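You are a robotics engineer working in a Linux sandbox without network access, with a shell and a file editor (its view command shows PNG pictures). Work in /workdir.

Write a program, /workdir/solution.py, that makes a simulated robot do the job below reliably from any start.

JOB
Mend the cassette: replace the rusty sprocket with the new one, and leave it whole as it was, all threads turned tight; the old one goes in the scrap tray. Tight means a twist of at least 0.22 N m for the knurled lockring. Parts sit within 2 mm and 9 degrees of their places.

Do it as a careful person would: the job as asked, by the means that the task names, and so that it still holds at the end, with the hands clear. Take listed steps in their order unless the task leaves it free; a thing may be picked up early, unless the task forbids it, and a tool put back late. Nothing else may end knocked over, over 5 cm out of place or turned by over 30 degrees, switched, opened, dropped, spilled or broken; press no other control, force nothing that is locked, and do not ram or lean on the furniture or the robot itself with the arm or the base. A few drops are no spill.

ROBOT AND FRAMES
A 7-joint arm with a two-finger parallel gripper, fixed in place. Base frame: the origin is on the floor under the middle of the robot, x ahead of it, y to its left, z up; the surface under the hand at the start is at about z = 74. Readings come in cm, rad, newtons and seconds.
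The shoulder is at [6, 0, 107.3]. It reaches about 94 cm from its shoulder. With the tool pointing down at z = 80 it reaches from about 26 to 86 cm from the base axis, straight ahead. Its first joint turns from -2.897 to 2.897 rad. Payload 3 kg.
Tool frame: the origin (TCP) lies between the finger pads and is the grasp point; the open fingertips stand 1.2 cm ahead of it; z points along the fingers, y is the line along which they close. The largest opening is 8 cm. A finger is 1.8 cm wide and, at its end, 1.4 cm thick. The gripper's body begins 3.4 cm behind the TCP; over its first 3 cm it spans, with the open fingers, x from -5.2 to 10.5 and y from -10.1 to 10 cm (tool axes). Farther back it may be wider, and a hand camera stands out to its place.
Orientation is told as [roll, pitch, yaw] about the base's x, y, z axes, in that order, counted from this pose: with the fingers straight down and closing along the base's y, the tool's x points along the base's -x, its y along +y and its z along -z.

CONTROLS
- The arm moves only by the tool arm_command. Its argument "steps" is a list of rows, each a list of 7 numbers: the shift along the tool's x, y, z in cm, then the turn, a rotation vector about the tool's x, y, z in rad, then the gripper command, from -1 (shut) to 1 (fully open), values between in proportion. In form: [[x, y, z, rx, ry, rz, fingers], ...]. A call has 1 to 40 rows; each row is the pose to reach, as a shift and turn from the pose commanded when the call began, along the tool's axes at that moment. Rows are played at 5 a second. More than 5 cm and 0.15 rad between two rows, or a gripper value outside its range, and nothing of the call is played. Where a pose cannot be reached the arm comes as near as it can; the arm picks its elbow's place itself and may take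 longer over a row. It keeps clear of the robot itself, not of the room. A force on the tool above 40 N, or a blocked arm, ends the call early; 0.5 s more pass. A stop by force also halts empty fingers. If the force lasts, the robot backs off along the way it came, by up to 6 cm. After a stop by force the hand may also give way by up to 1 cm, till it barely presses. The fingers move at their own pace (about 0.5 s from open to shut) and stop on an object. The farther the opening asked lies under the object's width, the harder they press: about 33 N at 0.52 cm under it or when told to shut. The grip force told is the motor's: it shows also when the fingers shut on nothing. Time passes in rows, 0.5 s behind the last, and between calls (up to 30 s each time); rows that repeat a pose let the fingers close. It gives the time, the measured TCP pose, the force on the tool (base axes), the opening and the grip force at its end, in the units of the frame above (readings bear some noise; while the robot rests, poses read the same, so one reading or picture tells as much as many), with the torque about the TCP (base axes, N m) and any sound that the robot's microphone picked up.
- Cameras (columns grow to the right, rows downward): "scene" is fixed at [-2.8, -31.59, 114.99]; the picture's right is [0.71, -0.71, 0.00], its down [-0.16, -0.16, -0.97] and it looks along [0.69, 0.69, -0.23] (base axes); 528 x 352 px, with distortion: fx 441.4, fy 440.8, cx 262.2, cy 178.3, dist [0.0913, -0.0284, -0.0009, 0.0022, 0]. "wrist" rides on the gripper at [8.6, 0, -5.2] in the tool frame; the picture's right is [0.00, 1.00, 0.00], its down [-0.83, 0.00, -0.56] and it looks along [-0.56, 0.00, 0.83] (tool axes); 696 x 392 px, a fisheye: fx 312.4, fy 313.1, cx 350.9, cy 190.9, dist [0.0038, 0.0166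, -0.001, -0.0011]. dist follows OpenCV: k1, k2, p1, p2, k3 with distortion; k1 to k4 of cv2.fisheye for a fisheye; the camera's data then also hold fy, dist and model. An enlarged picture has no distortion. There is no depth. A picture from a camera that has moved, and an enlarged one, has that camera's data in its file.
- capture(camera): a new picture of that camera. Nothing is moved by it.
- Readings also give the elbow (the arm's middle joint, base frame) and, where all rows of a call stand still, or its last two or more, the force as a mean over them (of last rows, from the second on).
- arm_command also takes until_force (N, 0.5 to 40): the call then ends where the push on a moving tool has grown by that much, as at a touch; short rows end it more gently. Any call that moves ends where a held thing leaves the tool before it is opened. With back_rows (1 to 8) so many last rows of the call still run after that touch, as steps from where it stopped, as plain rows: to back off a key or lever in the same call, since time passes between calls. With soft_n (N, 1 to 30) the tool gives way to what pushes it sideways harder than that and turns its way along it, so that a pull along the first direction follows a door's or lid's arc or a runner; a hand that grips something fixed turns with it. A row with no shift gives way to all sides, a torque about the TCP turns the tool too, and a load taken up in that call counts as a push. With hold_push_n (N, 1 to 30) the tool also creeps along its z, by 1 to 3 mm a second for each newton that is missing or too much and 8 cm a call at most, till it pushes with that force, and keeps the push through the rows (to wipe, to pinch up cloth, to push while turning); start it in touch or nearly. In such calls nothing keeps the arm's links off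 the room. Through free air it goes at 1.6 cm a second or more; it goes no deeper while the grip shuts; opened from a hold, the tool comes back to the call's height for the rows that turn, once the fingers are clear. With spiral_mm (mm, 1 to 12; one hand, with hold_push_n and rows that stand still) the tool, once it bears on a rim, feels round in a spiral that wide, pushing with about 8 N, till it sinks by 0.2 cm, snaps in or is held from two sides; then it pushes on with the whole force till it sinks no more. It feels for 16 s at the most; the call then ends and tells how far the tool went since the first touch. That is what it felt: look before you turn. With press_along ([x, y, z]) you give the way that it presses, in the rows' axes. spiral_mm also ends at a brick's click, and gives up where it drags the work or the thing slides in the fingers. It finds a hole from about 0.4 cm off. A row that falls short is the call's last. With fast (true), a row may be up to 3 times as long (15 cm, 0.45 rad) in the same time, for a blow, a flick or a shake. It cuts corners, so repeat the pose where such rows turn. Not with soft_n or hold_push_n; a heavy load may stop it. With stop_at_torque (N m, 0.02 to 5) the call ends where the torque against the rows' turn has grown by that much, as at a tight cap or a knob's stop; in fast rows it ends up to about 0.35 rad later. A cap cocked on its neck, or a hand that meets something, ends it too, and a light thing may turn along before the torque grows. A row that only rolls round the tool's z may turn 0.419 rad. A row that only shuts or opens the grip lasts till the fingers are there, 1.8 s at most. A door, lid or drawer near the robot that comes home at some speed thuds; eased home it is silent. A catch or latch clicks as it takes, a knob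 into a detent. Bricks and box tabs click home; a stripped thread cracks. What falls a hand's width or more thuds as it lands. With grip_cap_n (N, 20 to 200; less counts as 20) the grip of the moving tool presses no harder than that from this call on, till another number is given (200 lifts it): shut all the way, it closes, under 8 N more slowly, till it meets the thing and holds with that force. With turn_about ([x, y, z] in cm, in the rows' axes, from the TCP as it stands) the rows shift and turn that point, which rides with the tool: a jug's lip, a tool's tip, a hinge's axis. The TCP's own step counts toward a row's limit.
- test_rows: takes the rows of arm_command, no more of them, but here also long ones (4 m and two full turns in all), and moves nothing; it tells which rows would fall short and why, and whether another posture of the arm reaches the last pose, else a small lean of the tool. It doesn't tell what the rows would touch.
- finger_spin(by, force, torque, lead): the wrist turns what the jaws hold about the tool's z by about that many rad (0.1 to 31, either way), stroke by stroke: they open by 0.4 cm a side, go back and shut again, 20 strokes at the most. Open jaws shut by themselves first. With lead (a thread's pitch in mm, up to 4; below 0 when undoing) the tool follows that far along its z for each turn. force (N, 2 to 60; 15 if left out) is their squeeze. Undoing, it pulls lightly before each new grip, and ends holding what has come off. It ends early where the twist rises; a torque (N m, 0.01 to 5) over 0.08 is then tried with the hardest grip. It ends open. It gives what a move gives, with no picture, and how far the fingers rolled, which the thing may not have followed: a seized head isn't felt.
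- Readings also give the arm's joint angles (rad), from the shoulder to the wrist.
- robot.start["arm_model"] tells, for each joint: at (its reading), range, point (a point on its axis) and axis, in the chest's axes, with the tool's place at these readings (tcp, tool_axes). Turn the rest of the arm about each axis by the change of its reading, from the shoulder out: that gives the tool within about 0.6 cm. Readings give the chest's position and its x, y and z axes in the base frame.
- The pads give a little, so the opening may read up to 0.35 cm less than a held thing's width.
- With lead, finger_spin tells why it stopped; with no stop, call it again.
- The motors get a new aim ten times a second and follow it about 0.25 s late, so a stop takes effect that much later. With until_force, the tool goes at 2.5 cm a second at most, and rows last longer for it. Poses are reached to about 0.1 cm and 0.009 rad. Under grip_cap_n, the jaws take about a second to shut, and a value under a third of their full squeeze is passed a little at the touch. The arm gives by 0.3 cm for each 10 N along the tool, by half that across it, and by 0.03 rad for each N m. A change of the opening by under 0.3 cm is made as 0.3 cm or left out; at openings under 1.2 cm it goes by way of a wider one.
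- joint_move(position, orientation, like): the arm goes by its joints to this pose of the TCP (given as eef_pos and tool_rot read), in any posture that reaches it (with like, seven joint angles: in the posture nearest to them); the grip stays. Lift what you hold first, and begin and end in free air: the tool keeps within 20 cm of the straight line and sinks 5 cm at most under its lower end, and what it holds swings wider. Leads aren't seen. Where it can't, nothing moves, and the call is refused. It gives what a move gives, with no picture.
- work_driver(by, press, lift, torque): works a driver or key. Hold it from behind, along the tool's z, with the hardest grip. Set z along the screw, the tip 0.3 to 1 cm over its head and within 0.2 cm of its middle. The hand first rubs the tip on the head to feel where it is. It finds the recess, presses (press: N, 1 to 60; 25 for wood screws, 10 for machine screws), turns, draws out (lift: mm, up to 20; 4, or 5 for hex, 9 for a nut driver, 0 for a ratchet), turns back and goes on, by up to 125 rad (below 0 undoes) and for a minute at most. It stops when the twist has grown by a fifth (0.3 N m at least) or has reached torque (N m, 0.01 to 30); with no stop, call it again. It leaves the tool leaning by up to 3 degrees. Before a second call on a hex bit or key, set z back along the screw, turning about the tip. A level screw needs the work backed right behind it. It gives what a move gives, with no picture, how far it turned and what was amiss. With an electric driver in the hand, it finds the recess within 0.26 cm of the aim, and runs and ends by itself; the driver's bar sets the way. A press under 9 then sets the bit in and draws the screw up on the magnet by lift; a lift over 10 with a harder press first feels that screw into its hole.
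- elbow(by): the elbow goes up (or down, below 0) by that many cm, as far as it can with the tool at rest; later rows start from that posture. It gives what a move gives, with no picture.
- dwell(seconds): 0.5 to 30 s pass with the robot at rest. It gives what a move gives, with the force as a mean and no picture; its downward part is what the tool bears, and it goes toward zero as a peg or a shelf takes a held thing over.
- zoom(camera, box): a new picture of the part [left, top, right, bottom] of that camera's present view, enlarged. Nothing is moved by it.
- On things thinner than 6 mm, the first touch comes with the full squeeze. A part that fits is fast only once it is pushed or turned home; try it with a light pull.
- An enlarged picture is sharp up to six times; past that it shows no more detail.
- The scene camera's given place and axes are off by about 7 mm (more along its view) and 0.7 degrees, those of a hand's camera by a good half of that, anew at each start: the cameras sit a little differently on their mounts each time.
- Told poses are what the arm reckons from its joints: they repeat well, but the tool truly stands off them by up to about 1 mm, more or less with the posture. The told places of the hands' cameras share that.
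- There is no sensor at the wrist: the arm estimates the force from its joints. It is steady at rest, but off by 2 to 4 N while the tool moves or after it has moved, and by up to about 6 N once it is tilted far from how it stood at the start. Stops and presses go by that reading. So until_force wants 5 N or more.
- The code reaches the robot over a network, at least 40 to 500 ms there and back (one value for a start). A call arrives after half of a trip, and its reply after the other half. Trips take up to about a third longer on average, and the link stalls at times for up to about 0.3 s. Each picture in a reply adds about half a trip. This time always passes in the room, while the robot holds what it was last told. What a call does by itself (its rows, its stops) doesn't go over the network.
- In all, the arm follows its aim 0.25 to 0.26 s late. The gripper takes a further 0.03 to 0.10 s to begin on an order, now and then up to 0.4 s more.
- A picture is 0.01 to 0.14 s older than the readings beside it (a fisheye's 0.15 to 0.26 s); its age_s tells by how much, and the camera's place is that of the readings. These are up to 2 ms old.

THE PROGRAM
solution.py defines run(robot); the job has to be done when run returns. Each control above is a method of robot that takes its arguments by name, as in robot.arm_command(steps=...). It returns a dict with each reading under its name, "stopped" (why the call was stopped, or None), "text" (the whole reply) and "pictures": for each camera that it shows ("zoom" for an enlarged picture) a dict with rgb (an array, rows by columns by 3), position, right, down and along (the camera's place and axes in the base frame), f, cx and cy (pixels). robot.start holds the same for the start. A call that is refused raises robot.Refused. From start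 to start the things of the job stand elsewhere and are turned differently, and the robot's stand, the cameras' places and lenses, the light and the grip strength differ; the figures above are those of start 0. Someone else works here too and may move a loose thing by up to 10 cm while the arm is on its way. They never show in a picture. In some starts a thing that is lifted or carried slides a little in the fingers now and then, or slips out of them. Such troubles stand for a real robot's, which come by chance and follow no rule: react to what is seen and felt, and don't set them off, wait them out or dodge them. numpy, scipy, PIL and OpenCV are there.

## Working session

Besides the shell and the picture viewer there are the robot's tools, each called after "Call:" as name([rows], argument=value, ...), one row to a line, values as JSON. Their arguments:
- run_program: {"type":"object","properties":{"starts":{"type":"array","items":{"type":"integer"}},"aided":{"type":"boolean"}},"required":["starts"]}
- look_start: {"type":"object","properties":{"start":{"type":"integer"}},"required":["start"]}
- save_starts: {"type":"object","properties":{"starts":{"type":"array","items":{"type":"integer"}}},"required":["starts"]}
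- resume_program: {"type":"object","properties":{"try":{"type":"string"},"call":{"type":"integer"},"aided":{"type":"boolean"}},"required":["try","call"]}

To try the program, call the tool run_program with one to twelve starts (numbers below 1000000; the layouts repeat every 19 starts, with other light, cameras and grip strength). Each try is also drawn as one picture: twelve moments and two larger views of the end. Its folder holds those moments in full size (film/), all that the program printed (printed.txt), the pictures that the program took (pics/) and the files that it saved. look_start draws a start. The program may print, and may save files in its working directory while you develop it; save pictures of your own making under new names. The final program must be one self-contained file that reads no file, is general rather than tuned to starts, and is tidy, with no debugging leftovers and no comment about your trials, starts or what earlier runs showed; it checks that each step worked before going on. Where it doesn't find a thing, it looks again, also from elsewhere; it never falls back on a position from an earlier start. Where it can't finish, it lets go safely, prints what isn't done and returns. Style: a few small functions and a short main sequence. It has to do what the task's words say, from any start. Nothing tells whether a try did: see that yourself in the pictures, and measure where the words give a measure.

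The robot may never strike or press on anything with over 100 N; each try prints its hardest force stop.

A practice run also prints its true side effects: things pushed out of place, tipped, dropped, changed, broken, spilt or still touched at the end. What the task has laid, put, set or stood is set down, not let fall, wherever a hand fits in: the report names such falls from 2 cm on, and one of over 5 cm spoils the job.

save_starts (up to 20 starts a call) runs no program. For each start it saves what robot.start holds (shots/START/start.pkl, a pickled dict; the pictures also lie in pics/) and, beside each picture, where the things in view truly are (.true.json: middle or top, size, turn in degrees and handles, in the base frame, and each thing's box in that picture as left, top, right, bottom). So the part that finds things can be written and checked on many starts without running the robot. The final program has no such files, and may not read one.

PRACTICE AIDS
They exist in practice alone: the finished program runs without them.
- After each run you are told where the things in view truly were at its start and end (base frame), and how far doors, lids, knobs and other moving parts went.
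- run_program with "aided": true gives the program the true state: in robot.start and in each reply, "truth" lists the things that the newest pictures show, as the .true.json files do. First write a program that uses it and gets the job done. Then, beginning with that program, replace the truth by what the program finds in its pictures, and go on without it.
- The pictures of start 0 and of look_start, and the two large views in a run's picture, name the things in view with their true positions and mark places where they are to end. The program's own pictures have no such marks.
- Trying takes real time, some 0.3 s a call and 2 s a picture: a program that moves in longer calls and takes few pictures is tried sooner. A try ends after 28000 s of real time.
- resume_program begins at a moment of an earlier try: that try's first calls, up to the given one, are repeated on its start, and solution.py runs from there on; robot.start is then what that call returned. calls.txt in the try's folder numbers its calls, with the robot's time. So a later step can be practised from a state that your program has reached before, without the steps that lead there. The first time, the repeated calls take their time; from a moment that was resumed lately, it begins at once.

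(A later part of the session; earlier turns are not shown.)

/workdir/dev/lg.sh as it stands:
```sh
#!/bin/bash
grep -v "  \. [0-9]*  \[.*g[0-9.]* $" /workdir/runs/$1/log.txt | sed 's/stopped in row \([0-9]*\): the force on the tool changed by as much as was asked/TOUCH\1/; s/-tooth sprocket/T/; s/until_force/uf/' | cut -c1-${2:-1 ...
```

```bash
cd /workdir; dev/lg.sh 013_start3 260 | grep -v "locate\|# scrap\|find\|pick_up\|release\|see_lying [^-]" | tail -n +10 | head -120
```

```text
   2  297.9     # rear hub in its axle vice ([64.6, 31.4, 83.7], -90.0, 0)
   2  297.9     # cassette leaflet ([93.0, 28.6, 87.3], -91.0, 0)
   2  297.9  spot_tray -> <[57.68, 7.21, 75.3] y90.0 t0.0 s1.00>
   4  301.1     # rusty sprocket ([57.8, 7.2, 94.7], -100.0, 0)
   4  301.1  spot_tray -> <[57.58, 7.46, 75.3] y90.0 t0.0 s1.00>
   4  301.1  set_down rusty sprocket [57.58, 7.46, 75.7] 0.0
   6  303.5       # rusty sprocket ([57.7, 7.4, 80.2], -100.0, 0)
   6  303.5       # towel ([76.7, -32.0, 76.1], None, None)
   7  303.5   see_held -> <[57.68, 7.44, 80.37] y-98.6 t0.1 s0.76>
   9  308.3      . 13 {'uf': 5} [57.46, 7.45, 77.04] [-0.002, 0.002, 0.002] F[1.5, 1.3, -0.5] Tz-0.01 op6.5 g36.1 TOUCH9
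  14  314.5      # rusty sprocket ([57.6, 7.4, 76.0], -100.0, 0)
  18  318.0   see_lying -> <[70.52, 14.46, 76.57] y-89.9 t0.2 s0.97>
  18  318.0  grip new sprocket <[70.52, 14.46, 76.57] y-89.9 t0.2 s0.97> 0.176
  20  321.3      . 5 {'uf': 8} [70.52, 14.5, 77.37] [-0.009, 0.0, 0.175] F[-0.4, 1.3, 1.4] Tz0.03 op7.6 g0.1 
  21  322.4 slide_on new sprocket
  21  322.4  line_up new sprocket 0.25
  24  326.7       # new sprocket ([64.6, 31.4, 97.7], -90.0, 0)
  25  326.7   see_hub -> <[64.54, 31.44, 91.65] y-0.0 t0.0 s0.81>
  27  326.7   see_held -> <[64.54, 31.41, 97.81] y-89.5 t0.3 s0.84>
  29  330.3       # new sprocket ([64.6, 31.4, 91.5], -90.0, 0)
  30  330.3   see_held -> <[64.55, 31.51, 91.65] y-90.0 t0.3 s0.89>
  34  334.1  line_up -> ([64.523, 31.395, 92.546], 0.174)
  35  341.6     . 35 {'uf': 6} [64.55, 31.44, 89.39] [-0.002, 0.0, 0.173] F[0.1, 2.1, 1.0] Tz0.04 op6.5 g35.3 TOUCH35
  41  350.1       # new sprocket ([64.6, 31.4, 88.4], -90.0, 0)
  42  350.1   see_lying -> <[53.33, 59.0, 75.74] y-89.6 t0.2 s0.98>
  42  350.1  grip 15T <[53.33, 59.0, 75.74] y-89.6 t0.2 s0.98> 0.181
  44  353.5      . 6 {'uf': 8} [53.34, 58.94, 76.53] [-0.004, -0.004, 0.181] F[0.1, -0.5, -0.4] Tz-0.01 op7.2 g0.1 
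  45  354.7 slide_on 15T
  45  354.7  line_up 15T 0.25
  48  359.6       # fifteen tooth sprocket ([64.4, 31.4, 97.9], -90.0, 0)
  49  359.6   see_hub -> <[64.54, 31.47, 91.65] y0.1 t0.0 s0.84>
  51  359.6   see_held -> <[64.43, 31.48, 98.0] y29.7 t0.6 s0.83>
  53  363.1       # fifteen tooth sprocket ([64.5, 31.5, 91.6], -90.0, 0)
  54  363.1   see_held -> <[64.53, 31.56, 91.67] y30.2 t0.5 s0.87>
  58  366.8  line_up -> ([64.528, 31.434, 92.476], 0.175)
  59  373.6     . 31 {'uf': 6} [64.53, 31.43, 89.79] [0.0, 0.0, 0.178] F[-0.9, -0.3, 2.8] Tz0.05 op6.1 g36.1 TOUCH31
  65  382.0       # fifteen tooth sprocket ([64.6, 31.4, 88.9], -90.0, 0)
  66  382.0   see_lying -> <[52.53, 50.24, 75.77] y-90.3 t0.2 s0.99>
  66  382.0  grip 14T <[52.53, 50.24, 75.77] y-90.3 t0.2 s0.99> 0.169
  68  385.2      . 5 {'uf': 8} [52.55, 50.3, 76.62] [0.0, 0.002, 0.164] F[0.7, 1.0, 1.7] Tz0.0 op6.79 g0.1 
  69  386.4 slide_on 14T
  69  386.4  line_up 14T 0.25
  72  390.9       # fourteen tooth sprocket ([64.5, 31.4, 97.6], -90.0, 0)
  73  390.9   see_hub -> <[64.5, 31.45, 91.65] y0.4 t0.0 s0.82>
  74  390.9       # fourteen tooth sprocket ([64.5, 31.4, 97.7], -90.0, 1)
  75  390.9   see_held -> <[64.52, 31.47, 97.86] y-90.1 t0.5 s0.85>
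  77  394.4       # fourteen tooth sprocket ([64.5, 31.4, 91.5], -90.0, 1)
  78  394.4   see_held -> <[64.5, 31.42, 91.6] y-90.1 t0.3 s0.89>
  82  398.0  line_up -> ([64.486, 31.414, 92.558], 0.175)
  83  403.7     . 26 {'uf': 6} [64.54, 31.43, 90.35] [-0.005, -0.004, 0.173] F[1.0, -0.8, 0.8] Tz0.16 op5.71 g36.0 TOUCH26
  89  411.4       # new sprocket ([64.5, 31.4, 88.4], -90.0, 0)
  89  411.4       # fifteen tooth sprocket ([64.5, 31.4, 88.9], -90.0, 0)
  89  411.4       # fourteen tooth sprocket ([64.5, 31.4, 89.4], -90.0, 0)
  90  411.4   see_lying -> <[52.16, 42.06, 75.77] y-90.2 t0.2 s0.99>
  90  411.4  grip 13T <[52.16, 42.06, 75.77] y-90.2 t0.2 s0.99> 0.171
  92  414.6      . 5 {'uf': 8} [52.23, 42.09, 76.65] [-0.004, -0.002, 0.171] F[1.1, 2.6, 1.0] Tz0.04 op6.4 g0.0 
  95  417.5 slide_on 13T
  95  417.5  line_up 13T 0.25
  98  421.6       # thirteen tooth sprocket ([64.5, 31.5, 97.7], -90.0, 1)
  99  421.6   see_hub -> <[64.55, 31.46, 91.65] y0.1 t0.0 s0.85>
 101  421.6   see_held -> <[64.5, 31.54, 97.87] y-90.0 t0.4 s0.84>
 103  425.1       # thirteen tooth sprocket ([64.6, 31.4, 91.5], -90.0, 1)
 104  425.1   see_held -> <[64.58, 31.48, 91.66] y-90.0 t0.3 s0.89>
 104  425.1  line_up -> ([64.584, 31.423, 92.495], 0.171)
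 105  430.4     . 21 {'uf': 6} [64.62, 31.47, 90.76] [-0.003, 0.0, 0.178] F[2.6, 0.7, 2.1] Tz-0.1 op5.33 g35.8 TOUCH21
 111  437.9       # thirteen tooth sprocket ([64.6, 31.4, 89.9], -90.0, 0)
 112  437.9   see_lying -> <[51.97, 32.11, 75.78] y-89.5 t0.2 s0.95>
 112  437.9  grip 12T <[51.97, 32.11, 75.78] y-89.5 t0.2 s0.95> 0.183
 114  441.4      . 6 {'uf': 8} [51.98, 32.13, 76.54] [0.0, 0.002, 0.183] F[-0.9, 1.7, 1.7] Tz0.0 op6.0 g0.0 
 117  444.0 slide_on 12T
 117  444.0  line_up 12T 0.25
 120  447.9       # twelve tooth sprocket ([64.7, 31.5, 97.8], -90.0, 1)
 121  447.9   see_hub -> <[64.53, 31.48, 91.65] y0.1 t0.0 s0.82>
 123  447.9   see_held -> <[64.65, 31.56, 97.94] y-89.5 t0.5 s0.82>
 125  451.4       # twelve tooth sprocket ([64.7, 31.4, 91.6], -90.0, 1)
 126  451.4   see_held -> <[64.63, 31.5, 91.68] y-90.0 t0.5 s0.88>
 127  452.8  line_up -> ([64.463, 31.422, 92.409], 0.175)
 128  456.7     . 16 {'uf': 6} [64.46, 31.44, 91.19] [-0.004, -0.003, 0.174] F[0.9, 0.0, 2.3] Tz0.09 op4.92 g36.2 TOUCH16
 133  463.2       # twelve tooth sprocket ([64.6, 31.4, 90.3], -90.0, 0)
 134  463.2   see_lying -> <[51.78, 24.49, 75.82] y-89.3 t0.2 s0.97>
 134  463.2  grip 11T <[51.78, 24.49, 75.82] y-89.3 t0.2 s0.97> 0.187
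 136  466.5      . 5 {'uf': 8} [51.75, 24.44, 76.66] [-0.003, 0.007, 0.192] F[1.1, 0.0, -1.1] Tz-0.01 op5.59 g0.1 
 137  467.6 slide_on 11T
 137  467.6  line_up 11T 0.25
 140  471.5       # eleven tooth sprocket ([64.6, 31.4, 97.7], -90.0, 1)
 141  471.5   see_hub -> <[64.53, 31.47, 91.65] y-0.4 t0.0 s0.84>
 143  471.5   see_held -> <[64.55, 31.43, 97.85] y-90.3 t0.8 s0.86>
 145  475.1       # eleven tooth sprocket ([64.5, 31.4, 91.6], -90.0, 1)
 146  475.1   see_held -> <[64.47, 31.49, 91.68] y-90.3 t0.8 s0.88>
 150  478.7  line_up -> ([64.537, 31.431, 92.516], 0.179)
 151  481.9     . 12 {'uf': 6} [64.58, 31.41, 91.74] [0.002, 0.003, 0.178] F[1.4, -0.5, 0.8] Tz0.08 op4.53 g36.3 TOUCH12
 156  488.8       # twelve tooth sprocket ([64.5, 31.4, 90.3], -90.0, 0)
 156  488.8       # eleven tooth sprocket ([64.6, 31.4, 90.8], -90.0, 0)
 157  488.8   see_lying -> <[51.19, 17.58, 76.85] y-84.6 t2.2 s0.70>
 157  488.8  grip lockring <[51.19, 17.58, 76.85] y-84.6 t2.2 s0.70> 0
 159  492.4      . 6 {'uf': 8} [51.17, 17.6, 77.5] [0.002, -0.001, -0.003] F[1.1, 0.2, 1.4] Tz0.08 op4.9 g0.1 
 160  493.6 screw_on lockring
 160  493.6  line_up lockring 0.25
 163  497.9       # knurled lockring ([64.7, 31.4, 97.0], 92.0, 0)
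 164  497.9   see_hub -> <[64.54, 31.43, 91.65] y-0.1 t0.0 s0.72>
 166  497.9   see_held -> <[64.65, 31.44, 97.54] y-81.7 t0.6 s0.85>
 168  501.0       # knurled lockring ([64.6, 31.4, 91.8], 92.0, 1)
 169  501.0   see_held -> <[64.61, 31.49, 92.31] y-74.3 t0.9 s0.89>
 173  504.5  line_up -> ([64.32, 31.426, 93.391], -0.003)
 174  506.2     . 11 {'uf': 6} [64.33, 31.45, 93.02] [0.002, -0.004, -0.003] F[1.5, -1.1, 2.0] Tz0.08 op3.85 g35.7 TOUCH6
 175  570.3     . finger_spin {'by': 31, 'force': 40, 'lead': 1.1, 'torque': 0.4} [64.58, 31.43, 92.73] [-0.005, 0.004, -1.758] F[2.0, -0.2, -1.1] Tz-0.03 op5.91 g0.0 fingers rolled: 17.453 | strokes: 7
 176  593.9     . finger_spin {'by': 31, 'force': 40, 'lead': 1.1, 'torque': 0.4} [64.53, 31.41, 92.66] [0.002, -0.006, 0.555] F[1.3, 1.2, 0.4] Tz0.0 op5.87 g0.0 fingers rolled: 1.518 | strokes: 3 | stopped: the twist at the wrist rose to the torque asked for
 177  593.9    # new sprocket ([64.6, 31.4, 88.4], -90.0, 0)
 177  593.9    # fifteen tooth sprocket ([64.6, 31.4, 88.9], -90.0, 0)
 177  593.9    # fourteen tooth sprocket ([64.6, 31.4, 89.4], -90.0, 0)
 177  593.9    # thirteen tooth sprocket ([64.6, 31.4, 89.8], -90.0, 0)
 177  593.9    # twelve tooth sprocket ([64.6, 31.4, 90.3], -90.0, 0)
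 177  593.9    # knurled lockring ([64.6, 31.4, 91.2], 75.0, 0)
```

```bash
cd /workdir/dev; ls -la; cat mk.sh; cat p1_vision.py
```

```text
total 128
drwxr-xr-x 2 agent agent  4096 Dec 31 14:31 .
drwxr-xr-x 8 agent agent  4096 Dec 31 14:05 ..
-rw-r--r-- 1 agent agent  3325 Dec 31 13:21 base.py
-rw-r--r-- 1 agent agent  1303 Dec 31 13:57 c1.py
-rw-r--r-- 1 agent agent  1727 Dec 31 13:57 c2.py
-rw-r--r-- 1 agent agent  1397 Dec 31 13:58 c3.py
-rw-r--r-- 1 agent agent  1078 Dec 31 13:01 e1.py
-rw-r--r-- 1 agent agent   782 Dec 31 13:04 e2.py
-rw-r--r-- 1 agent agent  2155 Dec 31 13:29 e3.py
-rw-r--r-- 1 agent agent  1043 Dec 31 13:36 e4.py
-rw-r--r-- 1 agent agent  1639 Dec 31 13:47 e5.py
-rw-r--r-- 1 agent agent   869 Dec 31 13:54 e6.py
-rwxr-xr-x 1 agent agent   236 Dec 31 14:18 lg.sh
-rwxr-xr-x 1 agent agent   126 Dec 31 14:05 mk.sh
-rw-r--r-- 1 agent agent   694 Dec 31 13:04 mont.py
-rw-r--r-- 1 agent agent   176 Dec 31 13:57 mount10.npy
-rw-r--r-- 1 agent agent   176 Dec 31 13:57 mount3.npy
-rw-r--r-- 1 agent agent   176 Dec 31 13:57 mount7.npy
-rw-r--r-- 1 agent agent   396 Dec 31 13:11 ortho.py
-rw-r--r-- 1 agent agent 13571 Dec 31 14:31 p1_vision.py
-rw-r--r-- 1 agent agent  3243 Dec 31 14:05 p2_arm.py
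-rw-r--r-- 1 agent agent 10729 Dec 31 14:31 p3_job.py
-rw-r--r-- 1 agent agent  2882 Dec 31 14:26 p9_log.py
-rw-r--r-- 1 agent agent   813 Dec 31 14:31 r1.py
-rw-r--r-- 1 agent agent  1362 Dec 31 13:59 t1.py
-rw-r--r-- 1 agent agent  1409 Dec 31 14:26 tools.py
-rw-r--r-- 1 agent agent  2039 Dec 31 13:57 vis0.py
#!/bin/bash
cd /workdir/dev; cat p1_vision.py p2_arm.py p3_job.py "$@" > ../solution.py; python3 -m py_compile ../solution.py
"""Replace the rusty sprocket of a cassette. Lengths are in cm, angles in rad."""
from dataclasses import dataclass

import cv2
import numpy as np
from scipy.ndimage import gaussian_filter1d
from scipy.optimize import least_squares
from scipy.spatial.transform import Rotation as Rot

UP = np.array([0.0, 0.0, 1.0])
FLAT = np.array([1.0, 1.0, 0.0])
TURN = 2 * np.pi

# The robot
FINGERS_DOWN = Rot.from_rotvec([0, np.pi, 0])
FINGERTIP = 1.2
SHOULDER = np.array([6.0, 0.0, 107.3])
REACH = 77.5
TABLE_Z = 74.0

# The work; heights count from the top of the tight lockring
RIM, NUT, RAILS, MAT, TABLE = -0.7, -0.5, -15.55, -16.35, -17.75
SPACING, PLATE = 0.475, 0.2
THREAD_PITCH_MM = 1.1
TRAY_FLOOR, TRAY_HEIGHT = 0.4, 2.8
HALF_SPLINE = TURN / 18


class Retry(Exception):
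    """A step went wrong in a way that another attempt may mend."""


class GiveUp(Exception):
    """The job cannot be finished."""


def wrap(angle, period=TURN):
    return (angle + period / 2) % period - period / 2


def about_z(angle):
    return Rot.from_rotvec(UP * angle)


def span(vector):
    return np.linalg.norm(np.asarray(vector)[..., :2], axis=-1)


@dataclass
class Pose:
    at: np.ndarray
    rot: Rot
    score: float = 0.0

    @property
    def yaw(self):
        return self.rot.as_euler("xyz")[2]

    @property
    def tilt(self):
        return np.arccos(np.clip(self.rot.apply(UP)[2], -1, 1))


# ---------------------------------------------------------------- outlines

@dataclass
class Outline:
    """Edge points and their normals, in the axes of a part's top face."""
    points: np.ndarray
    normals: np.ndarray
    walls: np.ndarray    # depth of a wall that looks like the top face, so that its foot makes the edge

    def __add__(self, other):
        return Outline(np.r_[self.points, other.points], np.r_[self.normals, other.normals],
                       np.r_[self.walls, other.walls])


def polar_outline(repeats, phases, radii, z=0.0, step=0.07, wall=0.0):
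    """A closed curve of mirrored lobes, given by its radii over half a lobe (phases 0 to 0.5)."""
    a = np.linspace(0, TURN, 4000)
    curve = np.interp(abs(wrap(a * repeats / TURN, 1)), phases, radii) * np.exp(1j * a)
    length = np.r_[0, np.cumsum(abs(np.diff(curve)))]
    s = np.arange(step / 2, length[-1] - 0.02, step)
    p = np.interp(s, length, curve)
    n = -1j * (np.interp(s + 0.02, length, curve) - np.interp(s - 0.02, length, curve))
    return Outline(np.c_[p.real, p.imag, 0 * s + z], np.c_[n.real, n.imag, 0 * s] / abs(n)[:, None], 0 * s + wall)


def circle(radius, z=0.0):
    return polar_outline(1, [0, 0.5], [radius, radius], z)


HALF_LOBE = np.linspace(0, 0.5, 11)
TOOTH = np.array([.17, .17, .14, .07, -.075, -.222, -.293, -.338, -.367, -.385, -.39])
WORN_TOOTH = np.array([.165, .15, .06, -.08, -.215, -.28, -.328, -.355, -.375, -.385, -.39])
FREEHUB = circle(1.495, RIM) + polar_outline(6, HALF_LOBE, 0.747 / np.cos((0.5 - HALF_LOBE) * TURN / 6), NUT)


@dataclass
class Part:
    name: str
    teeth: int
    outline: Outline
    splines: Outline
    width: float
    height: float
    seat: float                # height of its top face when it is in place
    bite: float                # how far the fingertips reach below its top face
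    pose: Pose = None          # where it was last seen or left
    home_yaw: float = None     # how it is turned when it is in place


def sprocket(teeth, name=None, rusty=False):
    pitch_radius = 0.635 / np.sin(np.pi / teeth)
    outline = polar_outline(teeth, HALF_LOBE, pitch_radius + (WORN_TOOTH if rusty else TOOTH), wall=PLATE * rusty)
    splines = polar_outline(9, [0, 0.31, 0.335, 0.5], [1.755, 1.755, 1.645, 1.645], step=0.04, wall=SPACING * rusty)
    return Part(name or f"{teeth}-tooth sprocket", teeth, outline, splines,
                width=2 * pitch_radius + 0.18, height=SPACING, seat=RIM - SPACING * (teeth - 11), bite=0.37)


def lockring():
    return Part("lockring", 0, circle(1.17) + circle(1.9), None, width=4.0, height=1.15, seat=0.0, bite=0.55)


# ---------------------------------------------------------------- seeing

class View:
    """A picture, with a correction (shift and turn) of its camera's told place."""

    def __init__(self, picture, mount=np.zeros(6)):
        self.cam, self.mount = picture, mount
        self.axes = np.array([picture["right"], picture["down"], picture["along"]])

    def project(self, points):
        cam = self.cam
        p = ((points - cam["position"]) @ self.axes.T - self.mount[:3]) @ Rot.from_rotvec(self.mount[3:]).as_matrix()
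        r = span(p) + 1e-9
        if cam.get("model") == "fisheye":
            t = np.arctan2(r, p[..., 2])
            t = t * np.polyval([*cam["dist"][::-1], 1], np.minimum(t * t, 2))
        else:
            t = r / np.maximum(p[..., 2], 1e-3)
        return p[..., :2] * (t / r)[..., None] * [cam["f"], cam.get("fy", cam["f"])] + [cam["cx"], cam["cy"]]

    def colours(self, points, border=cv2.BORDER_REPLICATE):
        uv = self.project(points).astype(np.float32)
        return cv2.remap(self.cam["rgb"].astype(np.float32), uv, None, cv2.INTER_LINEAR, borderMode=border)

    def place(self, outline, pose):
        points, normals = pose.at + pose.rot.apply(outline.points), pose.rot.apply(outline.normals)
        facing = np.sum(normals * (self.cam["position"] - points), axis=1) > 0
        return points - np.outer(facing * outline.walls, pose.rot.apply(UP)), normals

    def edges(self, outline, pose, reach):
        """The sharpest edge within reach of each outline point: pixels, cm per pixel across it, strength."""
        points, normals = self.place(outline, pose)
        offsets, step = np.linspace(-1.4 * reach, 1.4 * reach, 41, retstep=True)
        shades = np.sqrt(self.colours(points[:, None] + offsets[:, None] * normals[:, None]))
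        slope = np.linalg.norm(gaussian_filter1d(shades, max(1, 0.01 / step), axis=1, order=1), axis=2) / step
        best = np.argmax(slope * np.exp(-0.5 * (offsets / reach) ** 2), axis=1)
        uv = self.project(points)
        across = (self.project(points + 0.01 * np.cross(pose.rot.apply(UP), normals)) - uv)[:, ::-1] * [1, -1]
        across *= 0.01 / np.sum(across * (self.project(points + 0.01 * normals) - uv), axis=1, keepdims=True)
        strength = slope[np.arange(len(best)), best]
        return self.project(points + offsets[best, None] * normals), across, strength / np.hypot(strength, 10)

    def misfit(self, outline, pose, edges):
        return np.sum((self.project(self.place(outline, pose)[0]) - edges[0]) * edges[1], axis=1)


def grid(centre, half, step):
    ticks = np.arange(-round(half / step), round(half / step) + 1) * step
    x, y = np.meshgrid(ticks, ticks)
    return centre + np.dstack([x, y, 0 * x])


def coloured(view, points, hue, spread, saturation):
    hsv = cv2.cvtColor(cv2.blur(view.colours(points, cv2.BORDER_CONSTANT), (2, 2)) / 255, cv2.COLOR_RGB2HSV)
    return (abs(wrap(hsv[..., 0] - hue, 360)) < spread) & (hsv[..., 1] > saturation) & (hsv[..., 2] > 0.1)


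def match(view, outline, repeats, around, radius, step=0.05):
    """Slide and turn the outline in the plane of the pose `around` to where edges agree with it best."""
    size = span(outline.points).max()
    depth = UP * outline.points[0, 2]
    plane = around.at + grid(depth, radius + size, step) @ around.rot.as_matrix().T
    shades = cv2.GaussianBlur(np.sqrt(view.colours(plane)), (0, 0), 0.8)
    slope = cv2.Sobel(shades, -1, 1, 0, scale=1 / 8) + 1j * cv2.Sobel(shades, -1, 0, 1, scale=1 / 8)
    field = (slope ** 2).sum(2) / ((abs(slope) ** 2).sum(2) + 0.05)
    field = np.dstack([field.real, field.imag]).astype(np.float32)
    k, best = int(np.ceil(size / step)), Pose(around.at, around.rot, -1)
    for yaw in np.arange(-5, 5) * TURN / repeats / 10 if repeats else [0]:
        cells = np.rint(about_z(yaw).apply(outline.points) / step).astype(int) + k
        twice = 2 * (np.arctan2(outline.normals[:, 1], outline.normals[:, 0]) + yaw)
        stamp = np.zeros((2 * k + 1, 2 * k + 1, 2), np.float32)
        np.add.at(stamp, (cells[:, 1], cells[:, 0]), np.c_[np.cos(twice), np.sin(twice)] / len(twice))
        _, score, _, (col, row) = cv2.minMaxLoc(cv2.matchTemplate(field, stamp, cv2.TM_CCORR))
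        if score > best.score:
            best = Pose(plane[row + k, col + k] - depth, around.rot * about_z(yaw), score)
    return best


def refine(view, outline, pose, reaches=(0.2, 0.14, 0.1, 0.06, 0.04), free=(1, 1, 1, 1, 1, 1)):
    """Fit the pose (x, y, z and turns about them, as far as free) to the picture's edges."""
    def moved(q):
        return Pose(pose.at + (q * free)[:3], Rot.from_rotvec((q * free)[3:]) * pose.rot)

    for reach in reaches:
        edges = view.edges(outline, pose, reach)
        fit = least_squares(lambda q: np.r_[view.misfit(outline, moved(q), edges) * edges[2], 0.05 * q],
                            np.zeros(6), loss="cauchy", f_scale=reach / 4, max_nfev=12)
        pose = moved(fit.x)
    pose.score = agreement(view, outline, pose)
    return pose


def agreement(view, outline, pose):
    """The share of the outline that lies on a sharp edge."""
    edges = view.edges(outline, pose, 0.08)
    return np.mean(edges[2] * np.exp(-(view.misfit(outline, pose, edges) / 0.035) ** 4))


def locate(view, part, guess, radius, heights=(0, -0.2, 0.2, -0.45, 0.45)):
    """The part's pose near the guess; the splines tell which tooth is which."""
    best = Pose(guess.at, guess.rot)
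    for height in heights:
        pose = match(view, part.outline, part.teeth, Pose(guess.at + UP * height, guess.rot), radius)
        pose = refine(view, part.outline, pose)
        best = max(best, pose, key=lambda p: p.score)
        if best.score > 0.9:
            break
    if not part.teeth:
        return best
    turned = [Pose(best.at, best.rot * about_z(k * TURN / part.teeth)) for k in range(part.teeth)]
    pose = max(turned, key=lambda p: agreement(view, part.splines, p) + 0.01 * np.cos(p.yaw - guess.yaw))
    return refine(view, part.outline + part.splines, pose, reaches=(0.04, 0.03))


def mount_from(views, poses, top):
    """The hand camera's correction, and the lockring's middle, from several views of its bore."""
    bore = circle(1.17)
    edges = [view.edges(bore, pose, 0.05) for view, pose in zip(views, poses)]

    def misfits(q):
        centre = np.r_[q[6:], top]
        return np.concatenate([View(v.cam, q[:6]).misfit(bore, Pose(centre, about_z(p.yaw)), e) * e[2]
                               for v, p, e in zip(views, poses, edges)] + [0.1 * q[:3], 8 * q[3:6]])

    fit = least_squares(misfits, np.r_[np.zeros(6), poses[0].at[:2]])
    fit = least_squares(misfits, fit.x, loss="cauchy", f_scale=0.03)
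    return fit.x[:6], np.r_[fit.x[6:], top], np.median(abs(fit.fun))


def blobs(mask, points, least_area, step):
    """The mask's patches, largest first, as (middle, (long side, short side), direction of the long side)."""
    found = []
    for contour in cv2.findContours(mask.astype(np.uint8), cv2.RETR_EXTERNAL, cv2.CHAIN_APPROX_NONE)[0]:
        (col, row), sides, degrees = cv2.minAreaRect(contour)
        if cv2.contourArea(contour) * step ** 2 >= least_area:
            direction = np.radians(degrees + 90 * (sides[1] > sides[0]))
            found.append((points[0, 0] + [col * step, row * step, 0], np.sort(sides)[::-1] * step, direction))
    return sorted(found, key=lambda blob: -blob[1].prod())


def spot_lockring(view):
    """A red patch at the lockring's height that stands over the blue vice, or None."""
    points = grid(np.array([50, 0, TABLE_Z - TABLE]), 80, 0.2)
    blue = points[coloured(view, points + UP * (MAT + 1), 222, 25, 0.35)]
    for middle, sides, _ in blobs(coloured(view, points, 0, 14, 0.5), points, 5, 0.2):
        if sides[0] < 10 and np.sum(span(blue - middle) < 8) * 0.2 ** 2 > 20:
            return middle
    return None


def spot_tray(view, hub):
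    """The middle of the yellow tray and the direction of its long side, or None."""
    points = grid(hub + UP * MAT, 50, 0.1)
    yellow = coloured(view, points, 52, 14, 0.45) & coloured(view, points + UP * TRAY_HEIGHT, 52, 14, 0.45)
    yellow = cv2.morphologyEx(yellow.astype(np.uint8), cv2.MORPH_CLOSE, np.ones((9, 9)))
    yellow = cv2.morphologyEx(yellow, cv2.MORPH_OPEN, np.ones((13, 13)))
    for middle, sides, direction in blobs(yellow, points, 40, 0.1):
        return Pose(middle, about_z(direction), float(np.allclose(sides, [12, 9], atol=1)))
    return None


def hand_clearance(points, yaw, hub):
    """The gap between the cassette and the body of a low hand at these points."""
    p = (hub - points) @ about_z(yaw).as_matrix()
    return np.hypot(p[..., 0] - np.clip(p[..., 0], -10.5, 5.2), p[..., 1] - np.clip(p[..., 1], -10.1, 10.1)) - 4.5


def spot_free_mat(view, part, yaw, hub, near):
    """The nearest place where the part and the opening fingers have bare green mat under them, or None."""
    points, nearby = grid(hub + UP * MAT, 45, 0.2), grid(np.zeros(3), 6, 0.2) @ about_z(yaw).as_matrix()
    green = cv2.medianBlur(coloured(view, points, 155, 40, 0.15).astype(np.uint8), 3)
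    fingers = (abs(nearby[..., 0]) < 1.5) & (abs(nearby[..., 1]) < part.width / 2 + 2.6)
    free = cv2.erode(green, (fingers | (span(nearby) < part.width / 2 + 0.9)).astype(np.uint8)) > 0
    places = points[free & (hand_clearance(points, yaw, hub) > 1.2) & (span(points - SHOULDER) < REACH - 0.5)]
    cost = span(places - SHOULDER) + 5 * np.maximum(span(places - near) - 20, 0)
    return places[np.argmin(cost)] if len(places) else None
```

```bash
cd /workdir/dev; cat p2_arm.py; cat p3_job.py
```

```text
# ---------------------------------------------------------------- moving

class Arm:
    """Moves the tool, fingers down, to places in the base frame, and takes the pictures."""

    def __init__(self, robot):
        self.robot, self.state = robot, robot.start
        self.jaws = 8.0
        self.mount = np.zeros(6)

    @property
    def pose(self):
        return Pose(np.array(self.state["eef_pos"]), Rot.from_euler("xyz", self.state["tool_rot"]))

    @property
    def yaw(self):
        return wrap(self.pose.yaw - np.pi / 2) + np.pi / 2

    @property
    def yaw_range(self):
        low, high = self.robot.start["arm_model"]["range"][6]
        wrist = self.state["joint angles"][6]
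        return self.yaw - (high - wrist) + 0.3, self.yaw + (wrist - low) - 0.3

    def holds(self, part):
        return self.jaws == 0 and -0.35 < self.state["opening"] - part.width < 0.1

    def play(self, shifts, turns, **options):
        """Play rows of shifts and turns given in base axes. True if a force or a twist stopped them."""
        into_tool = (self.pose.rot * FINGERS_DOWN).inv()
        rows = np.c_[into_tool.apply(shifts), into_tool.apply(turns), np.full(len(shifts), self.jaws / 4 - 1)]
        self.state = self.robot.arm_command(steps=rows.tolist(), **options)
        return self.state["stopped"] is not None

    def move(self, target, yaw=None, step=3.0, rest=0, **options):
        """Go straight to the target. True if the tool got there."""
        yaw = self.yaw if yaw is None else yaw
        shift = target - self.pose.at
        turn = (about_z(yaw) * self.pose.rot.inv()).as_rotvec()
        if abs(yaw - self.yaw) > 3:
            halfway = self.move(target - shift / 2, (yaw + self.yaw) / 2, step, **options)
            return halfway and self.move(target, yaw, step, rest, **options)
        count = int(min(max(np.linalg.norm(shift) / step, np.linalg.norm(turn) / 0.14) + 1, 40 - rest))
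        share = np.minimum(np.arange(1, count + rest + 1) / count, 1)[:, None]
        stopped = self.play(share * shift, share * turn, **options)
        return not stopped and np.linalg.norm(target - self.pose.at) < 1

    def settle(self, target, yaw, within=0.05):
        for _ in range(4):
            if abs(target - self.pose.at).max() < within:
                return
            self.move(target, yaw)

    def lower(self, target, yaw, force=6, step=0.1):
        """Go down gently. True if the tool met something on the way."""
        return not self.move(target, yaw, step, until_force=force)

    def set_jaws(self, opening):
        self.jaws = min(opening, 8.0)
        self.play(np.zeros((2, 3)), np.zeros((2, 3)))

    def look(self):
        return View(self.robot.capture(camera="wrist")["pictures"]["wrist"], self.mount)

    def look_at(self, point, half):
        """An enlarged picture of everything within `half` of the point."""
        wide = self.look()
        uv = wide.project(point + circle(half).points)
        size = np.array(wide.cam["rgb"].shape[1::-1])
        low = np.clip(uv.min(0) - 5, 0, size - 40)
        box = [int(v) for v in (*low, *np.clip(uv.max(0) + 5, low + 40, size))]
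        return View(self.robot.zoom(camera="wrist", box=box)["pictures"]["zoom"], self.mount)


# ---------------------------------------------------------------- the job

SEEN = 0.66       # the least agreement of a part that is really there
CARRY = 4.0       # heights of the tool over the lockring's place
INSPECT = 7.0


class Job:
    def __init__(self, robot):
        self.arm = Arm(robot)
        self.hub = None

    def level(self, point, height):
        return point * FLAT + UP * (self.hub.at[2] + height)

    def go(self, target, yaw=None, **options):
        if not self.arm.move(target, yaw, **options):
            raise Retry("the hand did not get where it was sent")

    def travel(self, target, yaw):
        """Go to the target by way of a height that clears the cassette."""
        here = self.arm.pose.at
        if span(target - here) > 1.5 or abs(yaw - self.arm.yaw) > 0.25:
            clear = self.hub.at[2] + CARRY
            if here[2] < clear - 0.5:
                self.go(here * FLAT + UP * clear)
            if target[2] < clear:
                self.go(target * FLAT + UP * clear, yaw)
        self.go(target, yaw, rest=2)

    # -- finding the hub

    def find_hub(self):
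        arm = self.arm
        views = (View(picture) for picture in reversed(arm.robot.start["pictures"].values()))
        middle = next((m for m in map(spot_lockring, views) if m is not None), None)
        for bearing in (0.5, 0, -0.5, 1):
            if middle is not None:
                break
            arm.move(SHOULDER + about_z(bearing).apply([45, 0, 12]), bearing, rest=2)
            middle = spot_lockring(arm.look())
        if middle is None:
            raise Retry("the cassette is not in sight")
        self.hub = Pose(middle, about_z(0))
        self.travel(middle + [-8, 0, 16], 0)
        middle = spot_lockring(arm.look())
        if middle is None:
            raise Retry("the lockring is not in sight")
        self.hub.at = middle

    def calibrate(self, ring):
        """Look at the lockring from all round and touch it: that gives its place and the camera's."""
        views, poses = [], []
        for *offset, yaw in ((-2, 0, 11, 0), (-5, 6, 7, 0), (0, -6, 7, 0), (0, 0, 9, 1.4),
                             (0, 0, 9, 2.8), (0, 0, 3, 2.8), (0, 0, 3, 1.4), (0, 0, 3, 0)):
            self.go(self.hub.at + offset, yaw, rest=2)
            views.append(self.arm.look_at(self.hub.at, 3.5))
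            poses.append(locate(views[-1], ring, self.hub, 2.5, (0, -0.5, 0.5, -1, 1)))
            if len(poses) == 1:
                self.hub.at = self.level(poses[0].at, 0)
        middle = mount_from(views, poses, self.hub.at[2])[1]
        self.arm.set_jaws(2.0)
        top = self.touch(middle + UP * 0.8, 0, 2.0)
        self.arm.mount, self.hub.at, misfit = mount_from(views, poses, top)
        if misfit > 0.03:
            raise Retry("the views of the lockring disagree")

    def touch(self, start, yaw, depth):
        """The height at which the fingertips, going down from the start, meet something."""
        self.go(start + UP * FINGERTIP, yaw, step=1)
        if not self.arm.lower(start + UP * (FINGERTIP - depth), yaw, force=5, step=0.08):
            raise Retry("the fingertips met nothing")
        height = self.arm.pose.at[2] - FINGERTIP
        self.go(start + UP * FINGERTIP, yaw)
        return height

    def see_hub(self):
        """Measure the open hub again, since the vice has some play in its cleats."""
        view = self.arm.look_at(self.level(self.hub.at, RIM), 2.6)
        tries = [Pose(self.hub.at, self.hub.rot * about_z(turn)) for turn in np.arange(-2, 3) * 0.21]
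        pose = max((refine(view, FREEHUB, p, free=(1, 1, 0, 0, 0, 1)) for p in tries), key=lambda p: p.score)
        if pose.score > 0.55:
            self.hub = pose
        return pose

    # -- handling parts

    def see_held(self, part):
        """Measure how the part sits in the fingers now."""
        tool = self.arm.pose
        guess = Pose(tool.at - UP * (FINGERTIP - part.bite), about_z(tool.yaw + self.held_yaw))
        pose = locate(self.arm.look_at(guess.at, part.width / 2 + 0.8), part, guess, 1.2)
        if not self.arm.holds(part) or pose.score < SEEN:
            raise Retry(f"the {part.name} is not in the fingers")
        part.pose, self.held_yaw = pose, pose.yaw - tool.yaw
        return pose

    def grip(self, part, pose, yaw):
        """Take the part by its rim from above."""
        target = pose.at + UP * (FINGERTIP - part.bite)
        self.arm.jaws = min(part.width + 0.9, 8)
        self.travel(target + UP * 1.5, yaw)
        if self.arm.lower(target, yaw, force=8, step=0.3):
            raise Retry(f"the fingers met something beside the {part.name}")
        self.arm.settle(target, yaw, 0.06)
        self.arm.set_jaws(0)
        self.held_yaw = pose.yaw - yaw
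        if not self.arm.holds(part):
            raise Retry(f"the fingers missed the {part.name}")

    def release(self, part):
        self.arm.set_jaws(part.width + 0.5)
        self.go(self.arm.pose.at + UP * 4, step=1, rest=1)

    def set_down(self, part, place, yaw):
        """Lower the held part till it bears on the surface at this place, and let go."""
        self.travel(place + UP * 5.5, yaw)
        target = place + UP * part.height + self.arm.pose.at - self.see_held(part).at
        self.go(target + UP * 0.6, yaw, step=0.8)
        if not self.arm.lower(target - UP * 0.6, yaw, force=5):
            raise Retry(f"nothing bears the {part.name}")
        part.pose = Pose(place + UP * part.height, about_z(yaw + self.held_yaw))
        self.release(part)

    def park(self, part):
        yaw = self.arm.yaw if part.teeth else 0
        station = self.level(self.hub.at - [12, 0, 0], CARRY)
        self.travel(station, yaw)
        place = spot_free_mat(self.arm.look(), part, yaw, self.hub.at, station)
        if place is None:
            raise Retry("there is no free place on the mat")
        self.set_down(part, place, yaw)

    def scrap(self, part):
        self.travel(self.level(self.hub.at - [12, 0, 0], CARRY), 0)
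        for _ in range(4):
            tray = spot_tray(self.arm.look(), self.hub.at)
            yaw = wrap(tray.yaw - np.pi / 2, np.pi)
            if tray.score and span(tray.at - self.arm.pose.at) < 2:
                return self.set_down(part, tray.at + UP * TRAY_FLOOR, yaw)
            self.travel(self.level(tray.at, CARRY), yaw)
        raise Retry("the scrap tray is not in sight")

    def see_lying(self, part, guess):
        self.travel(guess.at + UP * 7, 0)
        return locate(self.arm.look_at(guess.at, part.width / 2 + 2), part, guess, 2)

    def find(self, part):
        if part.pose is None:
            self.travel(self.level(self.hub.at - [0, 15, 0], CARRY), 0)
            view = self.arm.look()
            part.pose = match(view, part.outline, part.teeth, Pose(self.level(self.arm.pose.at, RAILS + part.height), about_z(0)), 25, 0.1)
        pose = self.see_lying(part, part.pose)
        if pose.score < SEEN:
            raise Retry(f"the {part.name} is not in sight")
        part.pose = pose
        return pose

    def pick_up(self, part):
        self.arm.jaws = 8
        pose = self.find(part)
        self.grip(part, pose, self.grip_yaw(pose.yaw) if part.teeth else 0)

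    @staticmethod
    def grip_yaw(yaw, near=0.02):
        """The jaws sit flattest a quarter of a spline's pitch off a groove."""
        return near + wrap(yaw - near, HALF_SPLINE)

    # -- taking apart

    def unscrew(self, ring):
        self.grip(ring, self.hub, 0)
        for _ in range(3):
            self.arm.state = self.arm.robot.finger_spin(by=-31, force=40, lead=-THREAD_PITCH_MM)
            if self.arm.holds(ring):
                self.go(self.level(self.arm.pose.at, CARRY), step=0.5)
                return
        raise Retry("the lockring does not come off")

    def lift_off(self, part):
        self.travel(self.level(self.hub.at, INSPECT), 0)
        self.see_hub()
        yaw = self.grip_yaw(self.hub.yaw + np.pi / 2)
        self.grip(part, Pose(self.level(self.hub.at, part.seat), about_z(-np.pi / 2)), yaw)
        self.go(self.level(self.hub.at, 1.2), yaw, step=0.25, until_force=15)
        self.go(self.level(self.hub.at, INSPECT), yaw, step=1.5, rest=2)
        seen = self.see_held(part).yaw
        part.home_yaw = seen + wrap(self.hub.yaw + np.pi / 2 - seen, HALF_SPLINE)

    # -- putting together

    def line_up(self, part, gap):
        """Bring the held part over the hub's axis, its foot this far over the rim."""
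        arm = self.arm
        yaw = arm.yaw + wrap(part.home_yaw - arm.yaw - self.held_yaw) if part.teeth else arm.yaw
        self.travel(self.level(self.hub.at, INSPECT), yaw)
        self.see_hub()
        for rest in (2, 0):
            pose = self.see_held(part)
            yaw = arm.yaw + wrap(part.home_yaw - pose.yaw, 2 * HALF_SPLINE) if part.teeth else yaw
            target = arm.pose.at + self.level(self.hub.at, RIM + gap + part.height) - pose.at
            if rest:
                self.go(target, yaw, step=1, rest=rest)
        arm.settle(target, yaw, 0.035)
        return target, yaw

    def wiggle(self, radius, twist):
        t = np.linspace(0, 1, 17)[1:, None]
        swell = np.minimum(1, 4 * np.minimum(t, 1 - t))
        self.arm.play(radius * swell * np.c_[np.cos(2 * TURN * t), np.sin(2 * TURN * t), 0 * t],
                      twist * swell * np.sin(3 * TURN * t) * UP, hold_push_n=5)

    def slide_on(self, part):
        start, yaw = self.line_up(part, 0.25)
        seated = start - UP * (0.25 + RIM + part.height - part.seat)
        for radius in (0.08, 0.12, 0.16, None):
            self.arm.lower(self.arm.pose.at * FLAT + UP * (seated[2] - 0.4), yaw)
            if self.arm.pose.at[2] < seated[2] + 0.12:
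                return self.release(part)
            if radius:
                self.wiggle(radius, 0.04)
        raise Retry(f"the {part.name} does not slide on")

    def screw_on(self, ring):
        start, yaw = self.line_up(ring, 0.25)
        self.arm.lower(start - UP * 1.0, yaw)
        for _ in range(2):
            self.arm.state = self.arm.robot.finger_spin(by=31, force=40, lead=THREAD_PITCH_MM, torque=0.4)


def run(robot):
    job, ring = Job(robot), lockring()
    stack = [sprocket(teeth) for teeth in range(11, 16)]
    rusty, new = sprocket(16, "rusty sprocket", rusty=True), sprocket(16, "new sprocket")
    job.find_hub()
    job.calibrate(ring)
    job.unscrew(ring)
    job.park(ring)
    for part in stack:
        job.lift_off(part)
        job.park(part)
    job.lift_off(rusty)
    job.scrap(rusty)
    new.home_yaw = rusty.home_yaw
    for part in [new] + stack[::-1]:
        job.pick_up(part)
        job.slide_on(part)
    job.pick_up(ring)
    job.screw_on(ring)
```

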